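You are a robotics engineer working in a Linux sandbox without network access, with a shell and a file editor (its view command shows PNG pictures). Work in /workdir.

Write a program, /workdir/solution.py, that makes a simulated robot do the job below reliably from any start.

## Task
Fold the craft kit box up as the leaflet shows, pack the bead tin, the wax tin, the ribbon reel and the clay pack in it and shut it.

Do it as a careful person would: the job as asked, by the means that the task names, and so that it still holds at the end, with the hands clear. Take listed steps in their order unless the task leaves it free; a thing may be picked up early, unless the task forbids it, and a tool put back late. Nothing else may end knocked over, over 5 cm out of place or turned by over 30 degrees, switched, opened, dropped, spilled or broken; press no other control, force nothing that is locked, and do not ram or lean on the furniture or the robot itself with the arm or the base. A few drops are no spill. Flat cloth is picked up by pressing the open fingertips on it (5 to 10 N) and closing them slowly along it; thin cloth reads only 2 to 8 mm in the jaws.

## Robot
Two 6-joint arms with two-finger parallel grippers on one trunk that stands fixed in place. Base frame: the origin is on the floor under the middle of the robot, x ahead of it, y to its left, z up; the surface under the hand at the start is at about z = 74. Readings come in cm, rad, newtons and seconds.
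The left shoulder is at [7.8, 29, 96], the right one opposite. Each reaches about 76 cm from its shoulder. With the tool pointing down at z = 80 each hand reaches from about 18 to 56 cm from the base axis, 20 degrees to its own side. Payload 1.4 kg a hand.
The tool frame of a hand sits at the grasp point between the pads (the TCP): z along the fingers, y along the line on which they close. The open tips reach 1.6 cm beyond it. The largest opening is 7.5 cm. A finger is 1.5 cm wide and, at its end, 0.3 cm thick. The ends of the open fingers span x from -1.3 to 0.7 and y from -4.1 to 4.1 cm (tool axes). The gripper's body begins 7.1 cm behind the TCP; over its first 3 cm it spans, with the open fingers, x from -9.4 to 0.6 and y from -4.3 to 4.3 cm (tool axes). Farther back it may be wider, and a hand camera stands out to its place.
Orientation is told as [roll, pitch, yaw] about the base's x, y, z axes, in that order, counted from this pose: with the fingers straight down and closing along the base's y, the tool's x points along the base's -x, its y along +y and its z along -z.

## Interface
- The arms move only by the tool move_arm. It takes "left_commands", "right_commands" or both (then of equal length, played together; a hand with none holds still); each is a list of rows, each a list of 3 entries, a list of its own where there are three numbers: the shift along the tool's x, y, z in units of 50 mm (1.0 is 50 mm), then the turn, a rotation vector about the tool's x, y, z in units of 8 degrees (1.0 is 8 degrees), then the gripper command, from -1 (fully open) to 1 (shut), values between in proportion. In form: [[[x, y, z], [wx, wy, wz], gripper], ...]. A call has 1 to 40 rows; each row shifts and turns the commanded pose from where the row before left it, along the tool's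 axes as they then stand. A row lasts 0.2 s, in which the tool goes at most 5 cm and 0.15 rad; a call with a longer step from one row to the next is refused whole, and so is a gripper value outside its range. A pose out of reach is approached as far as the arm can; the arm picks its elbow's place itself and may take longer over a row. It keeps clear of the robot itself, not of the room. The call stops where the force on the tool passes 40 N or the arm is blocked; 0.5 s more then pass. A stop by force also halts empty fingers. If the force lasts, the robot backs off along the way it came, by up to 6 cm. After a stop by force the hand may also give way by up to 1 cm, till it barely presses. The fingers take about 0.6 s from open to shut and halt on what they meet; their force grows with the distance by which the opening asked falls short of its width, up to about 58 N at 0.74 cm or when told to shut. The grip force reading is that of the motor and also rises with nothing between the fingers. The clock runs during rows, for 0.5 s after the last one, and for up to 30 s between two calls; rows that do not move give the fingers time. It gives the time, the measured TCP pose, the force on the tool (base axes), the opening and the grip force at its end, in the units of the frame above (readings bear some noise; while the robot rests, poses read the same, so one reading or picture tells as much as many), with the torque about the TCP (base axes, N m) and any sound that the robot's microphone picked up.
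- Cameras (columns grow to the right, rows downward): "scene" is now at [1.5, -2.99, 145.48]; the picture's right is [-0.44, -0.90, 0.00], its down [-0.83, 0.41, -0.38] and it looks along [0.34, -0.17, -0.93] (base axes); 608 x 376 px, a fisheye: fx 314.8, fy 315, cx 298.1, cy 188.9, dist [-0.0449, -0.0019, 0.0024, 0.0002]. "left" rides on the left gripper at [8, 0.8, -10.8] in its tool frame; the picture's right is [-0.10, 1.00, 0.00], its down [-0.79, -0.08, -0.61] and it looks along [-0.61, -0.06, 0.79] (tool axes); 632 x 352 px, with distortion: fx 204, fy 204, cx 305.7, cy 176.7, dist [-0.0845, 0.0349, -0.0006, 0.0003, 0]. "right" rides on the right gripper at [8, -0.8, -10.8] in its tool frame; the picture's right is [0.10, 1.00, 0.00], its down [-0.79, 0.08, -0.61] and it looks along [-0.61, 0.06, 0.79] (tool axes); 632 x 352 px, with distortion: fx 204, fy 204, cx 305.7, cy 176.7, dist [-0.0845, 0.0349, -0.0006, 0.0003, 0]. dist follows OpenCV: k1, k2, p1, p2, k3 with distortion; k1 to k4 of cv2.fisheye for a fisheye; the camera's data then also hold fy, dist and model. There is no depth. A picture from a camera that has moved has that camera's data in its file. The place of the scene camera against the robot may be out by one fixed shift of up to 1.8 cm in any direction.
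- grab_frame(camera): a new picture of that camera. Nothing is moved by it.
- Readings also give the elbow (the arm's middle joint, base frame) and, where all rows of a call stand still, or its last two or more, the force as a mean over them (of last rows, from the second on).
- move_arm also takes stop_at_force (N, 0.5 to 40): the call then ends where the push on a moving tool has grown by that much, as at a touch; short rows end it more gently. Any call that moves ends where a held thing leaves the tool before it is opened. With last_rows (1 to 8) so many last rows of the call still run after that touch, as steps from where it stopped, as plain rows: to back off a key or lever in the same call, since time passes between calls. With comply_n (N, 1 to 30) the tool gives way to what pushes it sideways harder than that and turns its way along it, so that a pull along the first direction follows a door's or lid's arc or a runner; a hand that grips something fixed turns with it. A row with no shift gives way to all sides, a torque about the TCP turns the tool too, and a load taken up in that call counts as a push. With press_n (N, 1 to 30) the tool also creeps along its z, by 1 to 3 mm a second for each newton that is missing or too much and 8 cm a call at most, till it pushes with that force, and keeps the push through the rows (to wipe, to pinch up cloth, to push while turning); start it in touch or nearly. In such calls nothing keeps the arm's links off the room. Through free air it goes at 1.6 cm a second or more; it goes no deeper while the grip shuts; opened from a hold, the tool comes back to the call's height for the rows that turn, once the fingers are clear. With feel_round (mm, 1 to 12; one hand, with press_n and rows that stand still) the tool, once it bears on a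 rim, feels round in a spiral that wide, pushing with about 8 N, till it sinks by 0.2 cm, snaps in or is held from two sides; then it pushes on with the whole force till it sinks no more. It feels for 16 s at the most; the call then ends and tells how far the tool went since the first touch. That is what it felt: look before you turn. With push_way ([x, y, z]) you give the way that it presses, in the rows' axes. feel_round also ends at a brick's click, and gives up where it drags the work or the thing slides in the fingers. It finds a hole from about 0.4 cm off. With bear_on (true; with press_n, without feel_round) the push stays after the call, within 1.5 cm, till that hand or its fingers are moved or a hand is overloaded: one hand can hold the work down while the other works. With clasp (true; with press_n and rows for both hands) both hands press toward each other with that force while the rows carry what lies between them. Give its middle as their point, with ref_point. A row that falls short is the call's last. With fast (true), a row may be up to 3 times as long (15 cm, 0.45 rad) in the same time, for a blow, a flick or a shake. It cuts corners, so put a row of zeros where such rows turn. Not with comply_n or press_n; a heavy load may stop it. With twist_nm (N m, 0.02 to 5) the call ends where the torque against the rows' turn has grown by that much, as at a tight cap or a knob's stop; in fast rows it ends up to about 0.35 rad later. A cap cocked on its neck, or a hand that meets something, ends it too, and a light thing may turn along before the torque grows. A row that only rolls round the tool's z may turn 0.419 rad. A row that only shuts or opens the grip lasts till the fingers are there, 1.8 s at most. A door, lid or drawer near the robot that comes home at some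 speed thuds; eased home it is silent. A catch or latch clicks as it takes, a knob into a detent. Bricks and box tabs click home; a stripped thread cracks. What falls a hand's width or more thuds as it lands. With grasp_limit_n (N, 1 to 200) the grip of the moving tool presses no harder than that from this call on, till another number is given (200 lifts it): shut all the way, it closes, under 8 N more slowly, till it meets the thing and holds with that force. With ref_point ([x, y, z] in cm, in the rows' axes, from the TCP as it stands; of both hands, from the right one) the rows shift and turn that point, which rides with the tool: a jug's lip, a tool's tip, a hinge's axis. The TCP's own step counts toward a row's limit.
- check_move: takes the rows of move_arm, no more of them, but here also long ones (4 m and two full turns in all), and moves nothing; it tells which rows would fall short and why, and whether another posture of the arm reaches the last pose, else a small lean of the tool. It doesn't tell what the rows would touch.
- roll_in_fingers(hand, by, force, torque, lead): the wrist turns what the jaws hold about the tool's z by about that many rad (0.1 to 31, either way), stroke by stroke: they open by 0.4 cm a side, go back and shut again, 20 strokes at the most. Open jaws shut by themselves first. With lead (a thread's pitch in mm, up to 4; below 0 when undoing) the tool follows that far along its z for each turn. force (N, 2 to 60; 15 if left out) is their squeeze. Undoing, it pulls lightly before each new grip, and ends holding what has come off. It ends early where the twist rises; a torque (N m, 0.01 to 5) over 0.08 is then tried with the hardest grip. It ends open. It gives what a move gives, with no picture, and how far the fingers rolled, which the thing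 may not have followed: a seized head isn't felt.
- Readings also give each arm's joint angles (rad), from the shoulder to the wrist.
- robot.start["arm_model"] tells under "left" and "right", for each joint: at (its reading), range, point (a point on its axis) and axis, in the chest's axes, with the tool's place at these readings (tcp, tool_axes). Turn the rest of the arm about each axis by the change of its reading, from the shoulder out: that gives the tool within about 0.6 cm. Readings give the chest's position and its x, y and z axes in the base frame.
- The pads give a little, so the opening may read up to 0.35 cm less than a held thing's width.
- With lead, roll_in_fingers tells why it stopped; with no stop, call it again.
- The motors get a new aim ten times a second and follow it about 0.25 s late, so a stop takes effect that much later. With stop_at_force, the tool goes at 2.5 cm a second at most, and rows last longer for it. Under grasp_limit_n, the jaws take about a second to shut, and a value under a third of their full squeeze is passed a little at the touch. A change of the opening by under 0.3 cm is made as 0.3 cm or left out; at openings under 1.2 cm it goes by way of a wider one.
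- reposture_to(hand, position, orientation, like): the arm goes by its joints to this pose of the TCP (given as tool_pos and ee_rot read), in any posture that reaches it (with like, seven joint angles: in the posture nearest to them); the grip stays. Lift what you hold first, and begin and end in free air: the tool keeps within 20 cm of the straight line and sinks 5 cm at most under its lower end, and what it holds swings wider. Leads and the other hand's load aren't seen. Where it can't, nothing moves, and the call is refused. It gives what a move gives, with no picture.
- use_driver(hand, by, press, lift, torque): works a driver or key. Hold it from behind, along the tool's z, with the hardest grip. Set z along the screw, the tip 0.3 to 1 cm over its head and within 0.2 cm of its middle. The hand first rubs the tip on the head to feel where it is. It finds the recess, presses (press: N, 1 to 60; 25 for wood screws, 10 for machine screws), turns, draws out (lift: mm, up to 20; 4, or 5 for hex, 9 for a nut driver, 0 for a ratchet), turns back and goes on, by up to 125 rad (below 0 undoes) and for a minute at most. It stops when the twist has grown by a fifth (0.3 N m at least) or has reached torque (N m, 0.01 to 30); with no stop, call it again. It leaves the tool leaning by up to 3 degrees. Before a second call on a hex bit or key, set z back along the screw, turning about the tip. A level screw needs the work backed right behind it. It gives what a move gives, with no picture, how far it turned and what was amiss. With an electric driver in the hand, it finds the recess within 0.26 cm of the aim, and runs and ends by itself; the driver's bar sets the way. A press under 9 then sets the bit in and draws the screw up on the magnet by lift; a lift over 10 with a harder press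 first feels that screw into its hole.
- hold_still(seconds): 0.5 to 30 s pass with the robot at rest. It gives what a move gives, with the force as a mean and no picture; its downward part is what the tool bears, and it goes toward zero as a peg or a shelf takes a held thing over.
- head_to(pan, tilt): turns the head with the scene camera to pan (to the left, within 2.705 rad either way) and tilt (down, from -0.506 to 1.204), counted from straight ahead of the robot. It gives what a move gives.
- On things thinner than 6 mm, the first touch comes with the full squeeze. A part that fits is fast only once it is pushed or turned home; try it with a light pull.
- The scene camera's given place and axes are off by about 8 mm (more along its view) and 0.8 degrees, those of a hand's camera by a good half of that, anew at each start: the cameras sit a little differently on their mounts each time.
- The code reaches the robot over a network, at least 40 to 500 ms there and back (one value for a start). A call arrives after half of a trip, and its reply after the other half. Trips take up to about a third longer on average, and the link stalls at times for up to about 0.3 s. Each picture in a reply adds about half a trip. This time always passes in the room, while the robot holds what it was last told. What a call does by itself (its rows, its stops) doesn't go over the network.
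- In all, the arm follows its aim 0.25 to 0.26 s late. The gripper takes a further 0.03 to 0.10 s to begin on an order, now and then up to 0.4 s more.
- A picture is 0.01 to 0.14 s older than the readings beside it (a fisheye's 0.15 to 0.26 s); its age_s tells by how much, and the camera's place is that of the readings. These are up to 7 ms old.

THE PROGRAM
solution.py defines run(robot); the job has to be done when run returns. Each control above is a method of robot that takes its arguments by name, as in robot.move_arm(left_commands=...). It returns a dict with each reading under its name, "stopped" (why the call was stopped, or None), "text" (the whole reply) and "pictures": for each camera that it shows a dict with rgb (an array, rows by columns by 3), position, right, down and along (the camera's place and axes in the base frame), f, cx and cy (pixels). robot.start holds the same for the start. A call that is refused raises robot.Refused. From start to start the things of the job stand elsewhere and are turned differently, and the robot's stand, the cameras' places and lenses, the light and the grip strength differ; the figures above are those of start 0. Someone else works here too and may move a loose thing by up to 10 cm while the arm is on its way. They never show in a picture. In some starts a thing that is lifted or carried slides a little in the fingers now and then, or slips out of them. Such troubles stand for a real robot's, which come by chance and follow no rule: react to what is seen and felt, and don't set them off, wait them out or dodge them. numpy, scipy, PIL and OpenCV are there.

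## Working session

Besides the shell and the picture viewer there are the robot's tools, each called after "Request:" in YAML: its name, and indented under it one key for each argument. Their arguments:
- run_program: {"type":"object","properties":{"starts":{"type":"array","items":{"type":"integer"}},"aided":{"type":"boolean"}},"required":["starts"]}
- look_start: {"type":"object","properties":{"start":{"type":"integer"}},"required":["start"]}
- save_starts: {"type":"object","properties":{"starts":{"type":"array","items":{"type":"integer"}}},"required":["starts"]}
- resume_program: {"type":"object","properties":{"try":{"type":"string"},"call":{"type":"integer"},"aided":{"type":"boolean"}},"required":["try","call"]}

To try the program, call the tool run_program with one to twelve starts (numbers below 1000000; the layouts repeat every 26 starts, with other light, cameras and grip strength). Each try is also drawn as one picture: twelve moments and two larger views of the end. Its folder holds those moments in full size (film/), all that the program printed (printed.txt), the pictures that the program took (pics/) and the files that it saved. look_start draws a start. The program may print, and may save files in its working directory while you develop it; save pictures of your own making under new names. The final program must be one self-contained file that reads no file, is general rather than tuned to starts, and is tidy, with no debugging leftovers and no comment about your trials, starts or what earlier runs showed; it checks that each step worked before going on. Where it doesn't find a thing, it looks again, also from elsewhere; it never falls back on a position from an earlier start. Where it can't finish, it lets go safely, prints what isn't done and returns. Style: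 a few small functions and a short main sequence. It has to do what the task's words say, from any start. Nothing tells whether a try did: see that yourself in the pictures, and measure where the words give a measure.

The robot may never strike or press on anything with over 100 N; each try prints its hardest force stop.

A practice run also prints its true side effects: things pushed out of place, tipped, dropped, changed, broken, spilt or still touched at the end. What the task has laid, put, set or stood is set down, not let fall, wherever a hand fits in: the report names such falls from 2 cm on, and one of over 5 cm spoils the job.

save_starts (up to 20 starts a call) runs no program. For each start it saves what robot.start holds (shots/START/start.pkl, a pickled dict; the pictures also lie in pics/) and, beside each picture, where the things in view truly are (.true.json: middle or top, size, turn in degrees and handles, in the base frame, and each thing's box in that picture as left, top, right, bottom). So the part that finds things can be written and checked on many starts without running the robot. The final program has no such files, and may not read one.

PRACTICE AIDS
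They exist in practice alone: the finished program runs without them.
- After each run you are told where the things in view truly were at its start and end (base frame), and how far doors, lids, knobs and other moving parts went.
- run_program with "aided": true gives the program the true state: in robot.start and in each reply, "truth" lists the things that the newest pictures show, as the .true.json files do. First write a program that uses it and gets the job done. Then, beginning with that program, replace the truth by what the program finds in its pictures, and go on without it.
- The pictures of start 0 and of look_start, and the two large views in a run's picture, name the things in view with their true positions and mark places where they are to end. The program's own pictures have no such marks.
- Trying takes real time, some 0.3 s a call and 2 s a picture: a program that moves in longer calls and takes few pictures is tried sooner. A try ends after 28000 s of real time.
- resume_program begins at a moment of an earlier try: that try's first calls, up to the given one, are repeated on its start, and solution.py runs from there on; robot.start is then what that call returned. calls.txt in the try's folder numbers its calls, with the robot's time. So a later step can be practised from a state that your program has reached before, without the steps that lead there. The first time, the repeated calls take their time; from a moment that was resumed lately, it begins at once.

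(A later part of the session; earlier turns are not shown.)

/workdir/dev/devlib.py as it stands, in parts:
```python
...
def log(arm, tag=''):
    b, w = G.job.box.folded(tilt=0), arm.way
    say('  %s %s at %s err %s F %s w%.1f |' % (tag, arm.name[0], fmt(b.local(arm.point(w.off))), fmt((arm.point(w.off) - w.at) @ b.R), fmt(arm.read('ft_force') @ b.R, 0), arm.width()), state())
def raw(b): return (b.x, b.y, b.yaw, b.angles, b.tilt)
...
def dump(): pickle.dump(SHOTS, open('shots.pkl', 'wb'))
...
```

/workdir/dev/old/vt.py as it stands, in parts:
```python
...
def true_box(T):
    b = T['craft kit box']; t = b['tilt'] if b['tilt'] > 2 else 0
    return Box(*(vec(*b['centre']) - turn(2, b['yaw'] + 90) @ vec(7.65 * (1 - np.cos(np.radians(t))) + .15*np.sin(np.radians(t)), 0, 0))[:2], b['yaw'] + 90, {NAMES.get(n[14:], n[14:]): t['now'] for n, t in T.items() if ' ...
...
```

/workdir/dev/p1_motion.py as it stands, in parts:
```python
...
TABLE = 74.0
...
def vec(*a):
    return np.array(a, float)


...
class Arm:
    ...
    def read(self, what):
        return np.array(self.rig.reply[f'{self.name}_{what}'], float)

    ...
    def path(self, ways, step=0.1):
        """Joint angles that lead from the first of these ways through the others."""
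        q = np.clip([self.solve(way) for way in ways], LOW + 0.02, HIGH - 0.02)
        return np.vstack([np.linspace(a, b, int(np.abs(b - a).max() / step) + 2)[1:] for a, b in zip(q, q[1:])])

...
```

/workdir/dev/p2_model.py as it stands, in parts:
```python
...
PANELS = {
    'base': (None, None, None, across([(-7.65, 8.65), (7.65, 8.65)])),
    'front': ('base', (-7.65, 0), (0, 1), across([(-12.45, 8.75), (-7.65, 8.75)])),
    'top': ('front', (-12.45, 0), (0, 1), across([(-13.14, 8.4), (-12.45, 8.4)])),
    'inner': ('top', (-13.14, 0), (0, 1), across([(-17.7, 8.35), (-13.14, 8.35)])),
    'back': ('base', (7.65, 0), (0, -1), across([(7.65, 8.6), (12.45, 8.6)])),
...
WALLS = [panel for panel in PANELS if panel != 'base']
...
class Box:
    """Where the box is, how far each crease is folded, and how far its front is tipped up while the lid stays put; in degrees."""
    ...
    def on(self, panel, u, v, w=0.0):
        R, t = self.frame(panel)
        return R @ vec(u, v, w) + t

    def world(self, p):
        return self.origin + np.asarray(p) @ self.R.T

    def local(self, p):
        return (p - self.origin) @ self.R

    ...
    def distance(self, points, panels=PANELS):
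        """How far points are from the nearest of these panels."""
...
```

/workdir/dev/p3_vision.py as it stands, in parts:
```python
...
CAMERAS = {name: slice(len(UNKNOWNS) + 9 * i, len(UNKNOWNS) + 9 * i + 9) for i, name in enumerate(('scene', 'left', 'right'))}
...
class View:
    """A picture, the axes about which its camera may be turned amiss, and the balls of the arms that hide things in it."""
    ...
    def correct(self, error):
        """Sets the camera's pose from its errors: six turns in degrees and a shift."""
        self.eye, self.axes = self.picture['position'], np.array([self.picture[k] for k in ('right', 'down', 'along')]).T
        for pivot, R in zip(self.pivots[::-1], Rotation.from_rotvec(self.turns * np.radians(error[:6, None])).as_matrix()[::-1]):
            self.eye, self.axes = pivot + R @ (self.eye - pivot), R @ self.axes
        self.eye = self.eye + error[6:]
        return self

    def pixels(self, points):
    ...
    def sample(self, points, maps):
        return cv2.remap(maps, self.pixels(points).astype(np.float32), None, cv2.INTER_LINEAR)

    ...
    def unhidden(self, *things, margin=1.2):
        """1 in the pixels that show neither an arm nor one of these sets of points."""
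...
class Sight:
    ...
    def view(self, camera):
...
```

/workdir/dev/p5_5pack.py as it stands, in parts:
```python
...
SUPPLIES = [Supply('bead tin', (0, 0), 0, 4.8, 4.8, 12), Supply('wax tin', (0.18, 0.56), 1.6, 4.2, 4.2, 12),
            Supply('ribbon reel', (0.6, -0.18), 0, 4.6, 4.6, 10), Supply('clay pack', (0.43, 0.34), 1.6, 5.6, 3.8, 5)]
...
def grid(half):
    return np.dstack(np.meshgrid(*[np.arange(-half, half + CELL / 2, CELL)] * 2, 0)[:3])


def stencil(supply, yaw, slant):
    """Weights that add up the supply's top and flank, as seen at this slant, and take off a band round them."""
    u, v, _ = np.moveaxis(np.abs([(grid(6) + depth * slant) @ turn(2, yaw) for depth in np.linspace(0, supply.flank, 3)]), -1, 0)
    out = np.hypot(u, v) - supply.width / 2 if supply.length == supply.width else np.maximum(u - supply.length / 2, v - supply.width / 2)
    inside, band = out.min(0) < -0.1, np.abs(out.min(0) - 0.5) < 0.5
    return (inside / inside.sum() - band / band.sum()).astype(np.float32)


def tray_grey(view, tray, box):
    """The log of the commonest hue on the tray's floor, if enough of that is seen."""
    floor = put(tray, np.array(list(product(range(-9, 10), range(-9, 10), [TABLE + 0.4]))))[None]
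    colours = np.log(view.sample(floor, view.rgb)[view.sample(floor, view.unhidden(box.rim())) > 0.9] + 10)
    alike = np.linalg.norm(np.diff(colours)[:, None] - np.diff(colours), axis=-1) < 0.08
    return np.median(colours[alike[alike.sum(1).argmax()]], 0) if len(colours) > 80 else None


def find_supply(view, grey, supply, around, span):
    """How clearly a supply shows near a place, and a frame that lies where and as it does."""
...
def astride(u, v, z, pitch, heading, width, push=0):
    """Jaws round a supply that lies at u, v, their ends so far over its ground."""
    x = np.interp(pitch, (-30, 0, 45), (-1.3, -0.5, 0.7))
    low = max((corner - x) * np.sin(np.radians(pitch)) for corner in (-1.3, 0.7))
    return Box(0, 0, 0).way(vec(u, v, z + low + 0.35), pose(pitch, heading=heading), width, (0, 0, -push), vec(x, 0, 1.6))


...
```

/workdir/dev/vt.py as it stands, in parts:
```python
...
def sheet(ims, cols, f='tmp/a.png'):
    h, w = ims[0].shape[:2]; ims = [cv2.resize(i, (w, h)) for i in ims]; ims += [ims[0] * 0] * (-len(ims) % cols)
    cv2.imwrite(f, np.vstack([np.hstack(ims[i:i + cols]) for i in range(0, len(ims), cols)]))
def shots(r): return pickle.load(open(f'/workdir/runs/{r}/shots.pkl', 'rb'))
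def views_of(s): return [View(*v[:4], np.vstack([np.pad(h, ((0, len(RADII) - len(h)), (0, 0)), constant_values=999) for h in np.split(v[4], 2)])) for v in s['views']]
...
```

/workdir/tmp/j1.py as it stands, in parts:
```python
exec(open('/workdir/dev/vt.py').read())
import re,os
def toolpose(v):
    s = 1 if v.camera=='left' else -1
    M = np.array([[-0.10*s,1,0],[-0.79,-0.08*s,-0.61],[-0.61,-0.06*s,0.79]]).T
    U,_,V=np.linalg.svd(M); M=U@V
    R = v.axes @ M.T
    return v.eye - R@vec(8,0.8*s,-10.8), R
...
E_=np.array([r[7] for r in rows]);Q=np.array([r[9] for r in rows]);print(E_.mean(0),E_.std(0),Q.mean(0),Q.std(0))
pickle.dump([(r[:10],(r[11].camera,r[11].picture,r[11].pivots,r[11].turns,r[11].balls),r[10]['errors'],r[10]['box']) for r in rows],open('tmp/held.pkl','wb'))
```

```bash
cd /workdir; cat tmp/s2.py; python3 - <<'E'
exec(open('/workdir/dev/vt.py').read())
S=shots('065_start47')
for s in S:
    if 'seek' in s: print(s['seek'], s['view'][0], end='; ')
E
sed -n '/== down/,$p' runs/065_start47/log.txt | cut -c1-120 | head -40
```

```text
exec(open('/workdir/dev/vt.py').read())
import os
rows=[]
for r in sorted(os.listdir('runs')):
    if r[:3] not in ('062','063','064') or not os.path.exists(f'runs/{r}/shots.pkl'): continue
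    for s in shots(r):
        if 'seek' not in s or s['view'][0]=='scene': continue
        v=views_of(dict(views=[s['view']]))[0].correct(s['errors'][CAMERAS[s['view'][0]]])
        if v.eye[2]>TABLE+30: continue
        grey=tray_grey(v,s['tray'],Box(*s['box']))
        if grey is None: continue
        aim=v.eye+v.axes[:,2]*(TABLE-v.eye[2])/v.axes[2,2]
        on=[x for x in SUPPLIES if x.name in s['T'] and s['T'][x.name]['when']>=s['seek']-1 and np.abs(within(s['tray'],vec(*s['T'][x.name]['centre'])))[:2].max()<10]
        if not on: continue
        x=min(on,key=lambda x:np.linalg.norm((vec(*s['T'][x.name]['centre'])-v.eye)[:2])); c=s['T'][x.name]['centre']
        sc,b=find_supply(v,grey,x,Box(c[0],c[1],0),3)
        # the same supply sought where it is not
        fs=[]
        for d in ((7,0),(-7,0),(0,7),(0,-7)):
            fs.append(find_supply(v,grey,x,Box(c[0]+d[0],c[1]+d[1],0),3)[0])
        rows.append((x.name,sc,np.hypot(b.x-c[0],b.y-c[1]),max(fs),r,s['seek']))
for x in SUPPLIES:
    R=[r for r in rows if r[0]==x.name]
    print(x.name,len(R),'low',[(round(float(r[1]),3),round(float(r[2]),1),r[4][1:3]+r[4][9:],r[5]) for r in sorted(R,key=lambda r:r[1])[:6]],'false',np.sort([r[3] for r in R])[-6:].round(3))
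522 scene; 523 right; 524 left; 525 scene; 526 right; 527 left; 529 right; 545 scene; 547 right; 554 scene; 555 right; 556 left; 558 right; 574 scene; 576 left; 578 scene; 579 right; 580 left; 582 left; 584 scene; 585 right; 586 left; 588 left; 595 scene; 596 right; 597 left; 599 left; 601 scene; 602 right; 603 left; 605 right; 607 scene; 608 right; 609 left; 611 left; 618 scene; 619 right; 620 left; 622 left; 624 scene; 625 right; 626 left; 628 left; 630 scene; 631 right; 632 left; 634 right; 641 scene; 642 right; 643 left; 645 left; 647 scene; 648 right; 649 left; 651 right; 653 scene; 654 right; 655 left; 657 right; 664 scene; 665 right; 666 left; 668 left; 670 scene; 671 right; 672 left; 673 scene; 674 right; 675 left; 676 scene; 677 right; 678 left; 680 left; 682 scene; 683 right; 684 left; 685 scene; 686 right; 687 left; == down c521 t1298 real 2094
   sighted 522 scene wax tin 10 False 57.2,-4.9,43.9 true 50.5,-4.1,75.3 y42
   sighted 522 scene ribbon reel 10 False 57.2,-4.9,43.9 true 64.1,-4.7,75.3 y42
   sighted 523 right wax tin 10 True 47.8,-5.1,0.0 true 50.5,-4.1,75.3 y42
   sighted 523 right ribbon reel 10 False 57.2,-4.9,43.9 true 64.1,-4.7,75.3 y42
   sighted 524 left ribbon reel 10 False 57.2,-4.9,43.9 true 64.1,-4.7,75.3 y42
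   sighted 525 scene ribbon reel 18 False 57.2,-4.9,43.9 true 64.1,-4.7,75.3 y42
   sighted 526 right ribbon reel 18 False 57.2,-4.9,43.9 true 64.1,-4.7,75.3 y42
   sighted 527 left ribbon reel 18 True 44.0,7.3,0.0 true 64.1,-4.7,75.3 y42
   sighted 529 right clay pack 3 True 55.6,-11.1,40.0 true 57.0,-11.1,75.3 y42
 pick c533 clay pack r4 (20, 3.8) True w3.8
   look 125 r True -1.3,0.0,0.3,0.0 {'T': '82/89', 'I': '96/89'}
 lay c541 clay pack (-2.2, -3.4) True
   look 126 s True -1.2,0.1,0.0,0.0 {'T': '82/89', 'I': '96/89'}
   close True -2.7,-3.3 90
   lies -2.8,-3.5 (-2.2, -3.4) -2.9,-3.4,1.2
   sighted 547 right wax tin 3 True 49.4,-4.1,0.0 true 50.5,-4.1,75.3 y42
 pick c552 wax tin r0 (10, 4.2) False w3.0
   sighted 554 scene ribbon reel 10 False 44.0,7.3,0.0 true 64.1,-4.7,75.3 y42
   sighted 555 right ribbon reel 10 False 44.0,7.3,0.0 true 64.1,-4.7,75.3 y42
   sighted 556 left ribbon reel 10 True 43.6,7.3,0.0 true 64.1,-4.7,75.3 y42
   sighted 558 right wax tin 3 True 58.2,-7.3,0.0 true 59.1,-7.5,75.3 y45
 pick c562 wax tin r5 (30, 4.2) True w4.1
   look 133 r True -1.3,-0.0,-0.3,0.0 {'T': '81/89', 'I': '96/89'}
 lay c570 wax tin (-2.2, 3.4) True
   look 134 s True -1.1,0.1,-0.1,0.0 {'T': '82/89', 'I': '96/89'}
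   close True -1.9,3.6 121
   lies -3.2,3.1 (-2.2, 3.4) -3.2,3.4,1.2
   lies 2.4,-8.6 None 2.3,-31.3,1.3
   sighted 576 left ribbon reel 3 False 43.6,7.3,0.0 true 64.1,-4.6,75.3 y42
 pick c576 ribbon reel l0 (10, 4.6) False w7.5
   sighted 578 scene ribbon reel 10 False 43.6,7.3,0.0 true 64.1,-4.6,75.3 y42
   sighted 579 right ribbon reel 10 False 43.6,7.3,0.0 true 64.1,-4.6,75.3 y42
   sighted 580 left ribbon reel 10 True 43.8,7.1,0.0 true 64.1,-4.6,75.3 y42
   lies 2.4,-8.8 None 2.3,-31.3,1.3
   sighted 582 left ribbon reel 3 False 43.8,7.1,0.0 true 64.1,-4.6,75.3 y42
 pick c582 ribbon reel l0 (10, 4.6) False w7.5
   sighted 584 scene ribbon reel 10 False 43.8,7.1,0.0 true 64.1,-4.6,75.3 y42
   sighted 585 right ribbon reel 10 False 43.8,7.1,0.0 true 64.1,-4.6,75.3 y42
   sighted 586 left ribbon reel 10 True 43.8,7.7,0.0 true 64.1,-4.6,75.3 y42
```

```bash
cd /workdir; cat > tmp/k1.py <<'E'
# gathers every view of the supplies with their true places
exec(open('/workdir/dev/vt.py').read())
import os
D=[]
for r in sorted(os.listdir('runs')):
    if r[:3] not in ('062','063','064','065') or not os.path.exists(f'runs/{r}/shots.pkl'): continue
    n=0
    for s in shots(r):
        if 'seek' not in s: continue
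        n+=1
        if n>16: break
        cam=s['view'][0]; v=views_of(dict(views=[s['view']]))[0]
        items={x.name:(s['T'][x.name]['centre'],s['T'][x.name].get('yaw',0),s['T'][x.name]['when']>=s['seek']-1) for x in SUPPLIES if x.name in s['T']}
        pic=dict(v.picture); 
        D.append(dict(run=r,n=s['seek'],view=(cam,pic,v.pivots,v.turns,v.balls),err=s['errors'][CAMERAS[cam]],tray=s['tray'],box=s['box'],items=items,tb=raw(true_box(s['T'])) if 0 else None))
pickle.dump(D,open('tmp/sup.pkl','wb')); print(len(D))
E
python3 tmp/k1.py; ls -la tmp/sup.pkl; cat > tmp/k2.py <<'E'
exec(open('/workdir/dev/vt.py').read())
D=pickle.load(open('tmp/sup.pkl','rb')); ims=[]; seen=set()
for d in D:
    if d['view'][0]!='scene' or d['run'] in seen: continue
    seen.add(d['run']); v=View(*d['view']).correct(d['err'])
    pts=np.dstack(np.meshgrid(np.arange(13,-13,-0.2),np.arange(13,-13,-0.2),0)[:3])[...,[1,0,2]]+vec(*d['tray'][:2],TABLE+2)
    im=v.sample(pts,v.rgb)[...,::-1].astype(np.uint8).copy(); cv2.putText(im,d['run'][1:3]+'/'+d['run'][9:],(2,12),0,0.45,(255,0,0),1); ims.append(im)
sheet(ims,8); print(len(ims))
E
python3 tmp/k2.py
```

```text
370
-rw-r--r-- 1 agent agent 251917113 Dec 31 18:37 tmp/sup.pkl
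33
```

View /workdir/tmp/a.png

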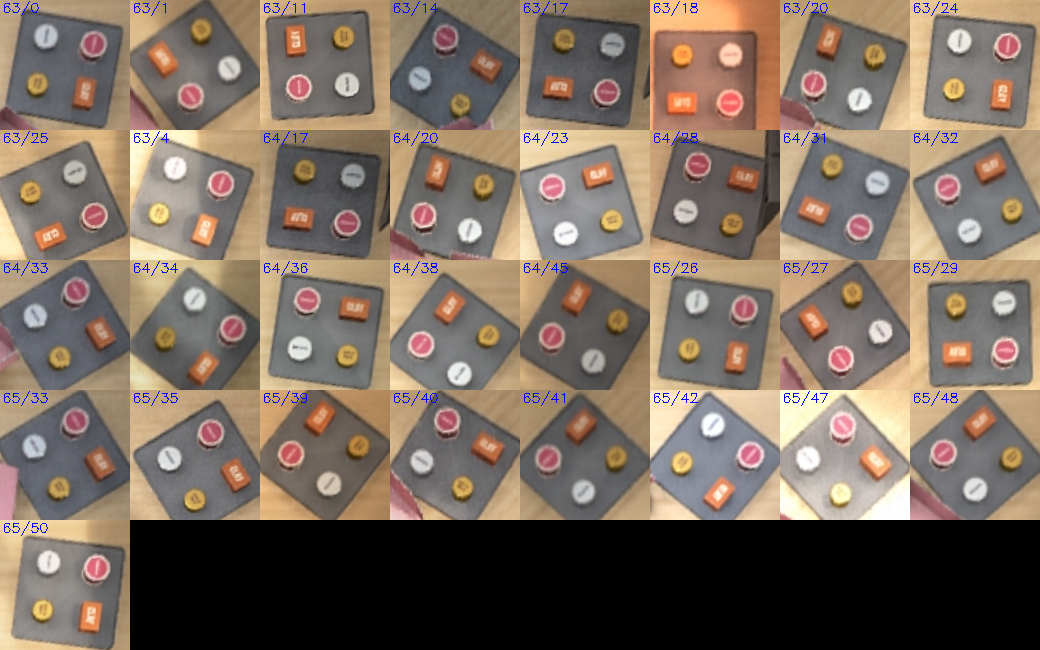

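```bash
cd /workdir; cat > tmp/k3.py <<'E'
exec(open('/workdir/dev/vt.py').read())
D=pickle.load(open('tmp/sup.pkl','rb')); seen=set(); R={x.name:[] for x in SUPPLIES}
for d in D:
    if d['view'][0]!='scene' or d['run'] in seen: continue
    seen.add(d['run']); v=View(*d['view']).correct(d['err']); grey=tray_grey(v,d['tray'],Box(*d['box'])); out=''
    for x in SUPPLIES:
        c=d['items'][x.name][0]; sc,b=find_supply(v,grey,x,Box(c[0],c[1],0),3)
        g=grid(2); pts=g[np.linalg.norm(g,axis=-1)<1.7][None]+vec(b.x,b.y,TABLE+2.2)
        col=v.sample(pts,v.rgb)[0]; sat=col.max(1)-col.min(1); m=np.median(col[sat>=np.median(sat)] if any(x.hue) else col,0); l=np.log(m+10)-grey
        R[x.name].append(l); out+=' | %3d %3d %3d %5.2f %5.2f s%.2f'%(*m,l[0]-l[1],l[1]-l[2],sc)
    if np.exp(grey).max()>135 or len(seen)%4==0: print(d['run'][1:3]+'/%2s'%d['run'][9:],(np.exp(grey)-10).astype(int),out)
for k,l in R.items(): print(k,np.median(l,0).round(2),np.std(l,0).round(2))
E
python3 tmp/k3.py
```

```text
63/14 [80 85 92]  | 166 178 187 -0.01  0.02 s0.17 | 165 139  79  0.21  0.59 s0.19 | 130  62  82  0.70 -0.17 s0.14 | 147  98  73  0.43  0.33 s0.20
63/18 [166 118 101]  | 255 209 180 -0.13 -0.00 s0.17 | 252 158  71  0.13  0.58 s0.19 | 248  98 100  0.55 -0.16 s0.12 | 249 134  79  0.27  0.33 s0.14
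63/24 [132 128 125]  | 235 233 226 -0.02  0.01 s0.19 | 243 200 107  0.16  0.56 s0.20 | 200  91 108  0.70 -0.17 s0.16 | 223 132  83  0.47  0.40 s0.20
63/ 4 [153 145 138]  | 253 249 248 -0.03 -0.04 s0.14 | 243 213 129  0.08  0.42 s0.13 | 202  93 110  0.67 -0.20 s0.16 | 245 170 116  0.29  0.31 s0.15
64/20 [110 110 108]  | 235 240 236 -0.02  0.00 s0.13 | 193 154  84  0.20  0.55 s0.19 | 197  92 110  0.70 -0.18 s0.14 | 188 114  72  0.46  0.40 s0.20
64/23 [143 143 145]  | 248 249 249 -0.01  0.01 s0.18 | 233 196 110  0.17  0.55 s0.20 | 225 117 141  0.61 -0.16 s0.15 | 218 135  92  0.45  0.36 s0.20
64/32 [118 120 123]  | 222 227 228 -0.01  0.02 s0.16 | 211 174  95  0.19  0.58 s0.20 | 198  98 120  0.66 -0.16 s0.14 | 196 130  93  0.40  0.33 s0.20
64/38 [116 117 118]  | 233 238 235 -0.01  0.02 s0.15 | 198 160  84  0.21  0.60 s0.20 | 215 106 127  0.67 -0.16 s0.15 | 196 117  76  0.48  0.40 s0.20
65/29 [118 118 116]  | 221 222 216 -0.01  0.02 s0.20 | 214 173  92  0.20  0.57 s0.20 | 214 101 120  0.69 -0.17 s0.14 | 238 157 107  0.39  0.35 s0.20
65/40 [107 105 106]  | 210 209 208 -0.02  0.02 s0.18 | 212 170  91  0.18  0.59 s0.20 | 171  78  95  0.69 -0.16 s0.14 | 189 122  83  0.38  0.37 s0.21
65/42 [137 141 154]  | 249 254 254  0.01  0.08 s0.17 | 251 212 126  0.19  0.57 s0.20 | 215 105 138  0.70 -0.17 s0.15 | 237 152 109  0.45  0.39 s0.20
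65/47 [178 168 164]  | 254 254 253 -0.05 -0.02 s0.16 | 247 233 169 -0.00  0.28 s0.03 | 245 149 166  0.41 -0.12 s0.06 | 247 180 131  0.25  0.28 s0.13
65/48 [114 113 116]  | 224 226 224 -0.02  0.03 s0.17 | 200 161  86  0.20  0.60 s0.20 | 199  95 116  0.68 -0.17 s0.15 | 194 122  82  0.43  0.38 s0.20
65/50 [139 134 130]  | 244 239 235 -0.02 -0.01 s0.17 | 242 207 113  0.11  0.54 s0.20 | 219 103 121  0.67 -0.18 s0.16 | 230 141  88  0.43  0.40 s0.20
bead tin [0.6 0.6 0.6] [0.1 0.1 0.1]
wax tin [ 0.5  0.3 -0.2] [0.1 0.1 0.1]
ribbon reel [ 0.4 -0.2 -0. ] [0.1 0.1 0.1]
clay pack [ 0.5  0.1 -0.3] [0.1 0.1 0.1]
```

```bash
cd /workdir; sed -i 's/tb=raw(true_box(s\[.T.\])) if 0 else None/tb=(lambda b:(b.x,b.y,b.yaw))(true_box(s["T"]))/' tmp/k1.py; python3 tmp/k1.py; cat > tmp/k4.py <<'E'
exec(open('/workdir/dev/vt.py').read())
D=pickle.load(open('tmp/sup.pkl','rb'))
def cases():
    greys={}
    for d in D:
        v=View(*d['view']).correct(d['err']); box=Box(*d['box']); tb=Box(*d['tb']); g=tray_grey(v,d['tray'],box)
        if g is not None: greys[d['run'],v.camera]=g
        g=greys.get((d['run'],v.camera),greys.get((d['run'],'scene')))
        if v.camera!='scene' and v.eye[2]>TABLE+30: continue
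        for x in SUPPLIES:
            if x.name not in d['items']: continue
            c,yaw,fresh=d['items'][x.name]; c=vec(*c); loc=tb.local(c); inside=np.abs(loc[:2]).max()<8
            if not fresh or v.camera!='scene' and np.linalg.norm((c-v.eye)[:2])>22: continue
            if v.camera!='scene':
                px=v.pixels(c)
                if not (200<px[0]<420 and 90<px[1]<240): continue
            yield d,v,g,box,x,(box.world(loc) if inside else c),inside,yaw
def evaluate(find,false=True):
    rows=[]
    for d,v,g,box,x,c,inside,yaw in cases():
        sc,b=find(v,g,x,Box(c[0],c[1],0),3 if v.camera!='scene' else 4,box); f=0
        if false and v.camera=='scene' and not inside and d['n']%3==0:
            f=find(v,g,x,Box(*d['tray'][:2],0),26,box,c)[0]
        rows.append((v.camera=='scene',inside,x.name,sc,np.hypot(b.x-c[0],b.y-c[1]),f,d['run'][1:3]+'/'+d['run'][9:]+'@%d'%d['n']))
    for key in sorted(set(r[:3] for r in rows)):
        R=[r for r in rows if r[:3]==key]; S=np.array([r[3:6] for r in R])
        print('scene' if key[0] else 'hand ','in ' if key[1] else 'out',key[2][:4],'%3d'%len(R),'med %.2f'%np.median(S[:,0]),'low',' '.join('%.2f(%s)'%(r[3],r[6]) for r in sorted(R,key=lambda r:r[3])[:3]),'err %.2f'%np.median(S[:,1]),np.sort(S[:,1])[-3:].round(1),'false',np.sort(S[:,2])[-3:].round(2)*100)
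E
cat > tmp/k5.py <<'E'
exec(open('/workdir/tmp/k4.py').read())
def find(view, grey, supply, around, span, box, but=None):
    points = grid(span + 4) + vec(around.x, around.y, TABLE + 2.2)
    red, green, blue = np.moveaxis(np.log(view.sample(points, cv2.GaussianBlur(view.rgb, (0, 0), 0.7)) + 10) - grey, -1, 0)
    tolerance = 0.33 if any(supply.hue) else np.minimum(0.03 + (red + green + blue) / 5, 0.3)
    like = np.clip(tolerance - np.hypot(red - green - supply.hue[0], green - blue - supply.hue[1]), 0, 0.22).astype(np.float32)
    for operation, size in ((cv2.MORPH_CLOSE, 9), (cv2.MORPH_TOPHAT, 37)):
        like = cv2.morphologyEx(like, operation, cv2.getStructuringElement(cv2.MORPH_ELLIPSE, (size, size)))
    like *= view.sample(points, view.unhidden(margin=-0.3))
    yaws = range(0, 180 if supply.length > supply.width else 1, 10)
    slant = np.clip((around.origin - view.eye) / (view.eye[2] - TABLE - 1.3), -1.3, 1.3) * (1, 1, 0)
    scores = np.array([cv2.filter2D(like, -1, stencil(supply, yaw, slant)) for yaw in yaws]) * (np.linalg.norm(grid(span + 4), axis=-1) < span)
    if but is not None: scores*=np.linalg.norm((points-but)[...,:2],axis=-1)>4
    turned, *cell = np.unravel_index(scores.argmax(), scores.shape)
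    return scores.max(), Box(*points[tuple(cell)][:2], yaws[turned])
evaluate(find)
E
time python3 tmp/k5.py
```

```text
370
hand  out bead  17 med 0.17 low 0.06(64/31@515) 0.06(64/31@507) 0.06(64/31@511) err 1.26 [1.5 1.5 2.8] false [0. 0. 0.]
hand  out clay  22 med 0.19 low 0.08(64/31@467) 0.08(64/31@463) 0.08(64/31@471) err 0.85 [1.3 1.6 1.6] false [0. 0. 0.]
hand  out ribb  34 med 0.16 low 0.15(64/33@560) 0.15(64/31@511) 0.15(64/31@507) err 1.28 [2.2 2.2 2.4] false [0. 0. 0.]
hand  out wax   40 med 0.20 low 0.11(65/47@529) 0.13(65/47@547) 0.13(65/39@476) err 0.87 [1.7 1.8 2.6] false [0. 0. 0.]
hand  in  bead   7 med 0.19 low 0.18(63/14@554) 0.19(65/41@630) 0.19(65/50@500) err 0.45 [0.6 0.6 0.6] false [0. 0. 0.]
hand  in  clay  10 med 0.16 low 0.00(64/33@560) 0.13(65/50@500) 0.14(63/11@512) err 0.24 [0.6 0.7 2.1] false [0. 0. 0.]
hand  in  ribb   4 med 0.16 low 0.13(65/41@630) 0.15(65/50@500) 0.17(65/41@621) err 1.12 [0.8 1.4 1.8] false [0. 0. 0.]
hand  in  wax    6 med 0.17 low 0.16(65/50@500) 0.17(63/14@528) 0.17(63/14@538) err 0.20 [0.2 0.3 0.6] false [0. 0. 0.]
scene out bead  89 med 0.18 low 0.13(63/4@400) 0.13(64/20@421) 0.14(63/20@438) err 0.63 [1.2 1.3 1.3] false [ 8. 10. 10.]
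scene out clay  74 med 0.20 low 0.13(65/47@522) 0.13(65/47@525) 0.14(63/18@421) err 0.45 [1.1 1.1 1.2] false [8. 8. 9.]
scene out ribb 132 med 0.15 low 0.06(65/47@545) 0.06(65/47@522) 0.06(65/47@525) err 0.63 [1.8 2.  2. ] false [7. 9. 9.]
scene out wax  107 med 0.20 low 0.03(65/47@522) 0.03(65/47@525) 0.04(65/47@545) err 0.60 [1.4 1.6 1.8] false [4. 4. 4.]
scene in  bead 114 med 0.20 low 0.01(64/33@552) 0.01(64/33@558) 0.01(64/33@555) err 0.20 [3.9 3.9 3.9] false [0. 0. 0.]
scene in  clay 129 med 0.17 low 0.00(64/33@555) 0.00(64/33@552) 0.00(64/33@558) err 0.20 [3.9 3.9 4. ] false [0. 0. 0.]
scene in  ribb  71 med 0.14 low 0.06(63/18@501) 0.08(64/38@660) 0.10(65/42@630) err 0.20 [0.4 0.6 0.6] false [0. 0. 0.]
scene in  wax   96 med 0.18 low 0.00(64/33@552) 0.00(64/33@558) 0.00(64/33@555) err 0.20 [1.3 3.3 3.7] false [0. 0. 0.]
real	0m25.876s
user	0m25.710s
sys	0m0.276s
```

```bash
cd /workdir; cat > tmp/k5.py <<'E'
exec(open('/workdir/tmp/k4.py').read())
COL={'bead tin':(0.6,0.6,0.6),'wax tin':(0.5,0.32,-0.24),'ribbon reel':(0.45,-0.19,-0.01),'clay pack':(0.5,0.07,-0.27)}
def find(view, grey, supply, around, span, box, but=None):
    points = grid(span + 4) + vec(around.x, around.y, TABLE + 2.2)
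    seen = np.log(view.sample(points, cv2.GaussianBlur(view.rgb, (0, 0), 0.7)) + 10) - grey
    white = supply.name=='bead tin'
    tolerance = np.minimum(0.03 + seen.sum(-1) * 0.2, 0.3) if white else 0.33
    shades = [np.minimum(np.add(COL[supply.name], more), np.log(255) - grey) for more in MORE]
    like = np.clip(tolerance - np.min([np.linalg.norm(np.diff(seen - shade), axis=-1) for shade in shades], 0), 0, 0.22).astype(np.float32)
    for operation, size in ((cv2.MORPH_CLOSE, 9), (cv2.MORPH_TOPHAT, 37)):
        like = cv2.morphologyEx(like, operation, cv2.getStructuringElement(cv2.MORPH_ELLIPSE, (size, size)))
    like *= view.sample(points, view.unhidden(margin=-0.3))
    yaws = range(0, 180 if supply.length > supply.width else 1, 10)
    slant = np.clip((around.origin - view.eye) / (view.eye[2] - TABLE - 1.3), -1.3, 1.3) * (1, 1, 0)
    scores = np.array([cv2.filter2D(like, -1, stencil(supply, yaw, slant)) for yaw in yaws]) * (np.linalg.norm(grid(span + 4), axis=-1) < span)
    if WALL: scores *= box.distance(points - 1.2*Z, WALLS) > 1.2
    if but is not None: scores*=np.linalg.norm((points-but)[...,:2],axis=-1)>4
    turned, *cell = np.unravel_index(scores.argmax(), scores.shape)
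    return scores.max(), Box(*points[tuple(cell)][:2], yaws[turned])
for MORE,WALL in (((-1,0.1),0),((-1,0.2),1)): print(MORE,WALL); evaluate(find)
E
time python3 tmp/k5.py | grep -v 'hand  in'
```

```text
(-1, 0.1) 0
hand  out bead  17 med 0.17 low 0.07(64/31@511) 0.08(64/31@507) 0.09(64/31@515) err 1.26 [1.5 1.5 2.8] false [0. 0. 0.]
hand  out clay  22 med 0.20 low 0.08(64/31@467) 0.08(64/31@463) 0.08(64/31@471) err 0.85 [1.3 1.6 1.6] false [0. 0. 0.]
hand  out ribb  34 med 0.16 low 0.15(64/31@511) 0.15(64/31@507) 0.15(63/25@505) err 1.21 [2.2 2.2 2.4] false [0. 0. 0.]
hand  out wax   40 med 0.20 low 0.13(65/47@529) 0.13(65/39@476) 0.15(65/35@732) err 0.87 [1.7 1.8 2.6] false [0. 0. 0.]
scene out bead  89 med 0.18 low 0.13(63/4@400) 0.13(64/20@421) 0.14(63/20@438) err 0.63 [1.2 1.3 1.3] false [ 8. 10. 10.]
scene out clay  74 med 0.20 low 0.17(65/47@525) 0.18(65/47@522) 0.19(63/4@400) err 0.45 [1.1 1.1 1.2] false [ 9. 11. 11.]
scene out ribb 132 med 0.14 low 0.12(65/41@512) 0.12(65/41@530) 0.12(65/41@556) err 0.63 [1.4 1.6 1.6] false [ 8.  9. 10.]
scene out wax  107 med 0.20 low 0.08(65/47@522) 0.09(65/47@525) 0.10(65/47@545) err 0.60 [1.2 1.2 1.2] false [4. 4. 4.]
scene in  bead 114 med 0.20 low 0.01(64/33@552) 0.01(64/33@558) 0.01(64/33@555) err 0.20 [3.9 3.9 3.9] false [0. 0. 0.]
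scene in  clay 129 med 0.17 low 0.00(64/33@555) 0.00(64/33@552) 0.00(64/33@558) err 0.20 [4. 4. 4.] false [0. 0. 0.]
scene in  ribb  71 med 0.13 low 0.06(64/38@660) 0.06(63/4@471) 0.06(63/18@501) err 0.28 [0.4 0.4 3.9] false [0. 0. 0.]
scene in  wax   96 med 0.18 low 0.00(64/33@552) 0.00(64/33@555) 0.00(64/33@558) err 0.20 [2.1 2.8 3.9] false [0. 0. 0.]
(-1, 0.2) 1
hand  out bead  17 med 0.17 low 0.07(64/31@511) 0.07(64/31@507) 0.07(64/31@515) err 1.26 [1.5 1.5 2.8] false [0. 0. 0.]
hand  out clay  22 med 0.20 low 0.08(64/31@467) 0.08(64/31@463) 0.08(64/31@471) err 0.85 [1.3 1.6 1.6] false [0. 0. 0.]
hand  out ribb  34 med 0.16 low 0.00(64/33@560) 0.15(64/31@511) 0.15(64/31@507) err 1.25 [2.2 2.4 9.9] false [0. 0. 0.]
hand  out wax   40 med 0.20 low 0.13(65/39@476) 0.13(65/47@529) 0.15(65/35@732) err 0.87 [1.7 1.8 2.6] false [0. 0. 0.]
scene out bead  89 med 0.18 low 0.12(64/20@421) 0.13(63/20@438) 0.13(63/4@400) err 0.63 [1.2 1.3 1.3] false [ 8. 10. 10.]
scene out clay  74 med 0.20 low 0.15(65/47@525) 0.15(65/47@522) 0.18(65/50@406) err 0.45 [1.1 1.1 1.2] false [14. 14. 14.]
scene out ribb 132 med 0.14 low 0.01(64/33@552) 0.01(64/33@558) 0.01(64/33@555) err 0.63 [3.2 3.2 3.2] false [8. 8. 8.]
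scene out wax  107 med 0.20 low 0.15(63/4@400) 0.15(63/4@423) 0.15(65/47@522) err 0.60 [1.2 1.2 1.2] false [4. 5. 5.]
scene in  bead 114 med 0.20 low 0.01(64/33@558) 0.01(64/33@555) 0.01(64/33@552) err 0.20 [3.9 3.9 3.9] false [0. 0. 0.]
scene in  clay 129 med 0.17 low 0.00(64/33@555) 0.00(64/33@552) 0.00(64/33@558) err 0.20 [3.9 3.9 4. ] false [0. 0. 0.]
scene in  ribb  71 med 0.14 low 0.05(63/4@471) 0.07(63/18@501) 0.07(64/38@660) err 0.28 [0.4 3.9 3.9] false [0. 0. 0.]
scene in  wax   96 med 0.18 low 0.00(64/33@552) 0.00(64/33@555) 0.00(64/33@558) err 0.20 [2.1 2.8 3.9] false [0. 0. 0.]
real	1m3.291s
user	1m2.969s
sys	0m0.447s
```

```bash
cd /workdir; cat > tmp/k5.py <<'E'
exec(open('/workdir/tmp/k4.py').read())
def find(view, grey, supply, around, span, box, but=None):
    points = grid(span + 4) + vec(around.x, around.y, TABLE + 2.2)
    seen = np.log(view.sample(points, cv2.GaussianBlur(view.rgb, (0, 0), 0.7)) + 10) - grey
    white = supply.name=='bead tin'
    tolerance = np.minimum(0.03 + seen.sum(-1) * 0.2, 0.3) if white else 0.33
    c=np.array(COL[supply.name])
    d=np.linalg.norm(np.diff(seen - c), axis=-1)
    if not white: d=np.minimum(d, W*np.linalg.norm(seen-np.minimum(c+MORE,np.log(258)-grey),axis=-1))
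    like = np.clip(tolerance - d, 0, 0.22).astype(np.float32)
    for operation, size in ((cv2.MORPH_CLOSE, 9), (cv2.MORPH_TOPHAT, 37)):
        like = cv2.morphologyEx(like, operation, cv2.getStructuringElement(cv2.MORPH_ELLIPSE, (size, size)))
    like *= view.sample(points, view.unhidden(margin=-0.3))
    yaws = range(0, 180 if supply.length > supply.width else 1, 10)
    slant = np.clip((around.origin - view.eye) / (view.eye[2] - TABLE - 1.3), -1.3, 1.3) * (1, 1, 0)
    scores = np.array([cv2.filter2D(like, -1, stencil(supply, yaw, slant)) for yaw in yaws]) * (np.linalg.norm(grid(span + 4), axis=-1) < span)
    if but is not None: scores*=np.linalg.norm((points-but)[...,:2],axis=-1)>4
    turned, *cell = np.unravel_index(scores.argmax(), scores.shape)
    return scores.max(), Box(*points[tuple(cell)][:2], yaws[turned])
D=[d for d in D if d['run']!='064_start33']
COL={'bead tin':(0.6,0.6,0.6),'wax tin':(0.5,0.32,-0.24),'ribbon reel':(0.45,-0.18,0),'clay pack':(0.5,0.07,-0.27)}
for MORE,W in ((0.1,1.3),(0.15,1.6)): print(MORE,W); evaluate(find)
E
time python3 tmp/k5.py | grep -v 'hand  in\|bead'
```

```text
0.1 1.3
hand  out clay  22 med 0.19 low 0.08(64/31@467) 0.08(64/31@463) 0.08(64/31@471) err 0.85 [1.3 1.6 1.6] false [0. 0. 0.]
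hand  out ribb  32 med 0.16 low 0.15(64/31@507) 0.15(64/31@511) 0.15(63/4@425) err 1.28 [2.2 2.2 2.4] false [0. 0. 0.]
hand  out wax   39 med 0.20 low 0.11(65/47@529) 0.13(65/39@476) 0.13(65/47@547) err 0.85 [1.7 1.8 2.6] false [0. 0. 0.]
scene out clay  73 med 0.20 low 0.16(63/4@400) 0.17(65/47@525) 0.18(65/47@522) err 0.45 [1.1 1.1 1.2] false [10. 10. 10.]
scene out ribb 125 med 0.15 low 0.13(65/41@512) 0.13(65/41@530) 0.13(63/1@450) err 0.63 [1.4 1.5 1.5] false [9. 9. 9.]
scene out wax  104 med 0.20 low 0.06(65/47@522) 0.06(65/47@525) 0.07(65/47@545) err 0.58 [1.2 1.2 1.2] false [4. 4. 5.]
scene in  clay 123 med 0.17 low 0.05(64/38@660) 0.06(63/24@617) 0.06(63/24@649) err 0.20 [3.4 3.5 3.8] false [0. 0. 0.]
scene in  ribb  71 med 0.14 low 0.06(64/38@660) 0.08(65/42@630) 0.10(63/18@501) err 0.20 [0.4 0.6 0.6] false [0. 0. 0.]
scene in  wax   92 med 0.18 low 0.06(64/38@660) 0.09(63/24@665) 0.09(63/24@649) err 0.20 [0.4 0.4 0.4] false [0. 0. 0.]
0.15 1.6
hand  out clay  22 med 0.19 low 0.08(64/31@467) 0.08(64/31@463) 0.08(64/31@471) err 0.85 [1.3 1.6 1.6] false [0. 0. 0.]
hand  out ribb  32 med 0.16 low 0.15(64/31@507) 0.15(64/31@511) 0.15(63/4@425) err 1.25 [2.2 2.2 2.4] false [0. 0. 0.]
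hand  out wax   39 med 0.20 low 0.11(65/47@529) 0.13(65/39@476) 0.13(65/47@547) err 0.85 [1.7 1.8 2.6] false [0. 0. 0.]
scene out clay  73 med 0.20 low 0.16(63/4@400) 0.17(65/47@525) 0.17(65/47@522) err 0.45 [1.1 1.1 1.2] false [8. 8. 9.]
scene out ribb 125 med 0.15 low 0.13(65/41@512) 0.13(65/41@530) 0.13(65/41@556) err 0.63 [1.4 1.5 1.5] false [8. 8. 9.]
scene out wax  104 med 0.20 low 0.06(65/47@522) 0.06(65/47@525) 0.08(65/47@545) err 0.58 [1.2 1.2 1.2] false [4. 4. 4.]
scene in  clay 123 med 0.17 low 0.05(64/38@660) 0.06(63/24@617) 0.06(63/24@649) err 0.20 [3.4 3.5 3.8] false [0. 0. 0.]
scene in  ribb  71 med 0.14 low 0.06(64/38@660) 0.10(64/34@472) 0.10(64/34@447) err 0.20 [0.4 0.4 0.6] false [0. 0. 0.]
scene in  wax   92 med 0.18 low 0.06(64/38@660) 0.09(63/24@665) 0.09(63/24@649) err 0.20 [0.4 0.4 0.4] false [0. 0. 0.]
real	0m49.991s
user	0m49.696s
sys	0m0.427s
```

```bash
cd /workdir; cat > tmp/j2.py <<'E'
exec(open('/workdir/dev/vt.py').read())
exec(open('/workdir/tmp/j1.py').read().split('rows=[]')[0].split('import re,os')[1])
H=pickle.load(open('tmp/held.pkl','rb')); D=pickle.load(open('tmp/sup.pkl','rb')); greys={}
for d in D:
    v=View(*d['view']).correct(d['err']); g=tray_grey(v,d['tray'],Box(*d['box']))
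    if g is not None: greys[d['run'][:3]+d['run'][3:],v.camera]=g
del D
out=[]; ims=[]
for r,view,err,box in H:
    run,name,a,pitch,lp,head,off,e,pred,res=r
    if np.abs(e).max()>3: continue
    v=View(*view).correct(err[CAMERAS[view[0]]]); p,R=toolpose(v); x=[s for s in SUPPLIES if s.name[:4]==name][0]; box=Box(*box)
    g=greys.get((run,v.camera),greys.get((run,'scene')))
    # a view moved so that the tool stands as it did at the pick, over the origin
    w=astride(0,0,0,pitch,0,5); p0=w.at-w.R@w.off; M=w.R@R.T
    v.eye=p0+M@(v.eye-p); v.axes=M@v.axes; v.balls=p0+(v.balls-p)@M.T
    sc,b=find_supply(v,g,x,Box(0,0,0),3)
    c=(vec(b.x,b.y,TABLE+1.3)-p0)@w.R     # item in the tool
    w2=astride(0,0,0,lp,0,5); there=w2.at-w2.R@w2.off+w2.R@c
    out.append((pitch,sc,e[0],e[1],there[0],there[1],pred[0],a=='l'))
    if len(out)%6==0:
        im=v.sample(grid(6)[::-1,::-1].transpose(1,0,2)+vec(0,0,TABLE+2.2),v.rgb)[...,::-1].astype(np.uint8); im=cv2.resize(im,None,fx=2,fy=2); cv2.circle(im,(int(60-b.y*10),int(60-b.x*10)),3,(255,0,0),-1); cv2.putText(im,'%d %.2f'%(pitch,sc),(2,12),0,0.45,(0,255,0),1); ims.append(im)
O=np.array(out); sheet(ims,8); ok=O[:,1]>0.08; print(len(O),ok.sum())
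for lo,hi in ((0,15),(15,25),(25,35),(35,50),(0,50)):
    Q=O[ok&(O[:,0]>=lo)&(O[:,0]<hi)]; print(lo,len(Q),'err %.2f %.2f'%(Q[:,2].mean(),Q[:,2].std()),'meas %.2f %.2f'%(Q[:,4].mean(),Q[:,4].std()),'res %.2f %.2f'%((Q[:,2]-Q[:,4]).mean(),(Q[:,2]-Q[:,4]).std()),'side %.2f %.2f'%(Q[:,3].mean(),Q[:,3].std()),'meas side %.2f %.2f'%(Q[:,5].mean(),Q[:,5].std()))
for l in (0,1): Q=O[O[:,7]==l]; print(l,Q[:,2:4].mean(0),Q[:,2:4].std(0))
E
python3 tmp/j2.py
```

```text
135 99
0 25 err -0.26 0.37 meas 0.16 0.53 res -0.41 0.61 side -0.06 0.53 meas side 0.10 0.33
15 23 err -0.39 0.57 meas -0.14 0.80 res -0.25 0.85 side 0.14 0.59 meas side 0.03 0.24
25 30 err -0.52 0.85 meas -0.60 1.45 res 0.08 1.24 side 0.16 0.54 meas side 0.14 0.30
35 20 err -0.35 0.95 meas -1.03 1.49 res 0.68 1.49 side -0.01 0.69 meas side 0.12 0.38
0 98 err -0.39 0.73 meas -0.39 1.22 res -0.00 1.16 side 0.06 0.59 meas side 0.10 0.31
0 [-0.1  0.1] [0.7 0.5]
1 [-0.8 -0.1] [0.5 0.7]
```

View /workdir/tmp/a.png

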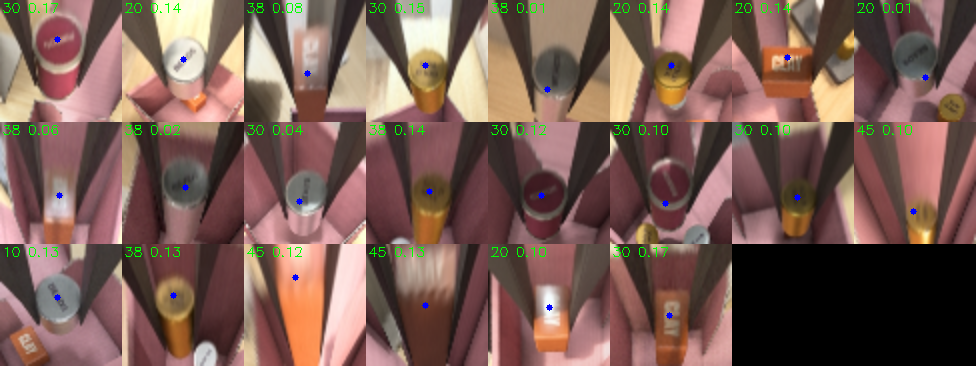

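```bash
cd /workdir/runs; for d in 064_* 065_*; do echo "${d/_start//} $(grep -E '   seen' $d/log.txt | awk '{split($2,a,"+"); if (a[1]+a[2]>160) printf "%.1f ", a[1]+a[2]}') $(grep -E '^last' $d/log.txt | cut -c1-60) $(grep -E ' shut c' $d/log.txt | grep -oE ' (B|L)[0-9]+' | tr -d '\n')"; done; cd ..; cat > tmp/k5.py <<'E'
exec(open('/workdir/tmp/k4.py').read().replace("if false and v.camera=='scene' and not inside and d['n']%3==0:","if false and not inside and (v.camera!='scene' or d['n']%3==0):").replace("Box(*d['tray'][:2],0),26,box,c)","*((Box(*d['tray'][:2],0),26) if v.camera=='scene' else (Box(c[0],c[1],0),11)),box,c)"))
def find(view, grey, supply, around, span, box, but=None):
    points = grid(span + 4) + vec(around.x, around.y, TABLE + 2.2)
    seen = np.log(view.sample(points, cv2.GaussianBlur(view.rgb, (0, 0), 0.7)) + 10) - grey
    white = supply.name=='bead tin'
    tolerance = np.minimum(0.03 + seen.sum(-1) * 0.2, 0.3) if white else 0.33
    c=np.array(COL[supply.name])
    d=np.linalg.norm(np.diff(seen - c), axis=-1)
    e=seen-np.minimum(c+MORE,np.log(258)-grey)
    d=np.minimum(d, np.hypot(np.linalg.norm(np.diff(e),axis=-1),W*e.mean(-1)))
    like = np.clip(tolerance - d, 0, 0.22).astype(np.float32)
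    for operation, size in ((cv2.MORPH_CLOSE, 9), (cv2.MORPH_TOPHAT, 37)):
        like = cv2.morphologyEx(like, operation, cv2.getStructuringElement(cv2.MORPH_ELLIPSE, (size, size)))
    hid=[box.world([box.on(panel, *corner) for corner in PANELS[panel][3]]) for panel in WALLS]*int(np.abs(box.local(around.origin)).max()>7)
    like *= view.sample(points, view.unhidden(*hid,margin=-0.3))
    yaws = range(0, 180 if supply.length > supply.width else 1, 10)
    slant = np.clip((around.origin - view.eye) / (view.eye[2] - TABLE - 1.3), -1.3, 1.3) * (1, 1, 0)
    scores = np.array([cv2.filter2D(like, -1, stencil(supply, yaw, slant)) for yaw in yaws]) * (np.linalg.norm(grid(span + 4), axis=-1) < span)
    if but is not None: scores*=np.linalg.norm((points-but)[...,:2],axis=-1)>5
    turned, *cell = np.unravel_index(scores.argmax(), scores.shape)
    return scores.max(), Box(*points[tuple(cell)][:2], yaws[turned])
D=[d for d in D if d['run']!='064_start33']
COL={'bead tin':(0.6,0.6,0.6),'wax tin':(0.5,0.32,-0.24),'ribbon reel':(0.45,-0.18,0),'clay pack':(0.5,0.07,-0.27)}
for MORE,W in ((0.2,1),): print(MORE,W); evaluate(find)
E
time python3 tmp/k5.py | grep -v 'hand  in'
```

```text
064/17 179.7  last [41.5 8.5 y-87]   L94
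064/20 180.0  last [33.7 2.9 y77]   B88 L94
064/23 179.5  last [36.9 10.2 y-76] B88 L95 tk83 
064/28 180.2  last [38.1 0.9 y-92]   B87 L94
064/29  last [42.6 8.9 y45] LS81 
064/31 179.4  last [36.5 6.8 y95]   B87 L93
064/32 180.4  last [39.2 16.2 y79]   L95
064/33  last [31.0 18.4 y-89] B3 L-3 lw86 RS89 
064/34 179.8  last [41.3 0.9 y116]   B88 L94
064/36 179.9  last [37.0 14.6 y-80]   L94
064/38 180.1  last [37.6 15.4 y-77]   L94
064/45 177.1 177.4  last [42.8 12.8 y117] B88  L95
065/26 179.1  last [34.7 4.4 y89]   B87 L93
065/27 179.1  last [36.3 14.7 y-111]   L95
065/29 179.0  last [39.6 10.2 y-115]   L95
065/33 178.4  last [37.0 9.2 y97]   B88 L92
065/35 178.5  last [31.1 15.2 y100]   L95
065/39 180.1  last [33.8 2.4 y95]   B88 L94
065/40 180.3  last [34.7 7.9 y73]   L95
065/41 174.5 175.3 173.0 174.7  last [41.0 16.5 y-117]   L88
065/42 170.6 170.7 171.5 170.9 172.0  last [39.5 10.3 y-111]   L85
065/47  last [37.9 15.1 y29] lbe86 
065/48 178.4  last [37.5 -1.6 y113]   L95
065/50 175.6 176.0  last [35.7 12.5 y-83]   B87 L88
0.2 1
hand  out bead  17 med 0.17 low 0.06(64/31@515) 0.06(64/31@507) 0.06(64/31@511) err 1.26 [1.5 1.5 2.8] false [6. 7. 9.]
hand  out clay  22 med 0.20 low 0.08(64/31@467) 0.08(64/31@463) 0.08(64/31@471) err 0.85 [1.3 1.6 1.6] false [5. 6. 7.]
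hand  out ribb  32 med 0.16 low 0.15(64/31@507) 0.15(64/31@511) 0.15(63/4@425) err 1.28 [2.  2.2 2.4] false [3. 4. 4.]
hand  out wax   39 med 0.20 low 0.12(65/47@529) 0.13(65/39@476) 0.15(65/35@732) err 0.85 [1.7 1.8 2.6] false [4. 5. 6.]
scene out bead  87 med 0.18 low 0.13(63/4@400) 0.13(64/20@421) 0.14(63/20@438) err 0.63 [1.2 1.3 1.3] false [ 7. 11. 11.]
scene out clay  73 med 0.20 low 0.16(65/47@525) 0.16(65/47@522) 0.19(63/4@400) err 0.45 [1.1 1.1 1.2] false [10. 10. 11.]
scene out ribb 125 med 0.14 low 0.12(65/41@512) 0.12(65/41@530) 0.13(65/41@556) err 0.63 [1.4 1.4 1.4] false [6. 6. 7.]
scene out wax  104 med 0.20 low 0.14(65/47@522) 0.14(63/4@423) 0.14(65/47@525) err 0.58 [1.2 1.2 1.2] false [4. 4. 4.]
scene in  bead 109 med 0.20 low 0.13(64/28@569) 0.14(64/28@551) 0.16(63/25@535) err 0.20 [1.5 1.5 1.5] false [0. 0. 0.]
scene in  clay 123 med 0.17 low 0.04(64/38@660) 0.06(63/17@559) 0.06(63/24@665) err 0.20 [3.8 3.8 4. ] false [0. 0. 0.]
scene in  ribb  71 med 0.14 low 0.06(64/38@660) 0.10(64/34@472) 0.10(64/34@447) err 0.20 [0.4 0.4 0.4] false [0. 0. 0.]
scene in  wax   92 med 0.18 low 0.06(64/38@660) 0.09(63/24@665) 0.10(63/24@649) err 0.20 [0.4 0.4 0.4] false [0. 0. 0.]
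real	0m28.573s
user	0m28.312s
sys	0m0.381s
```

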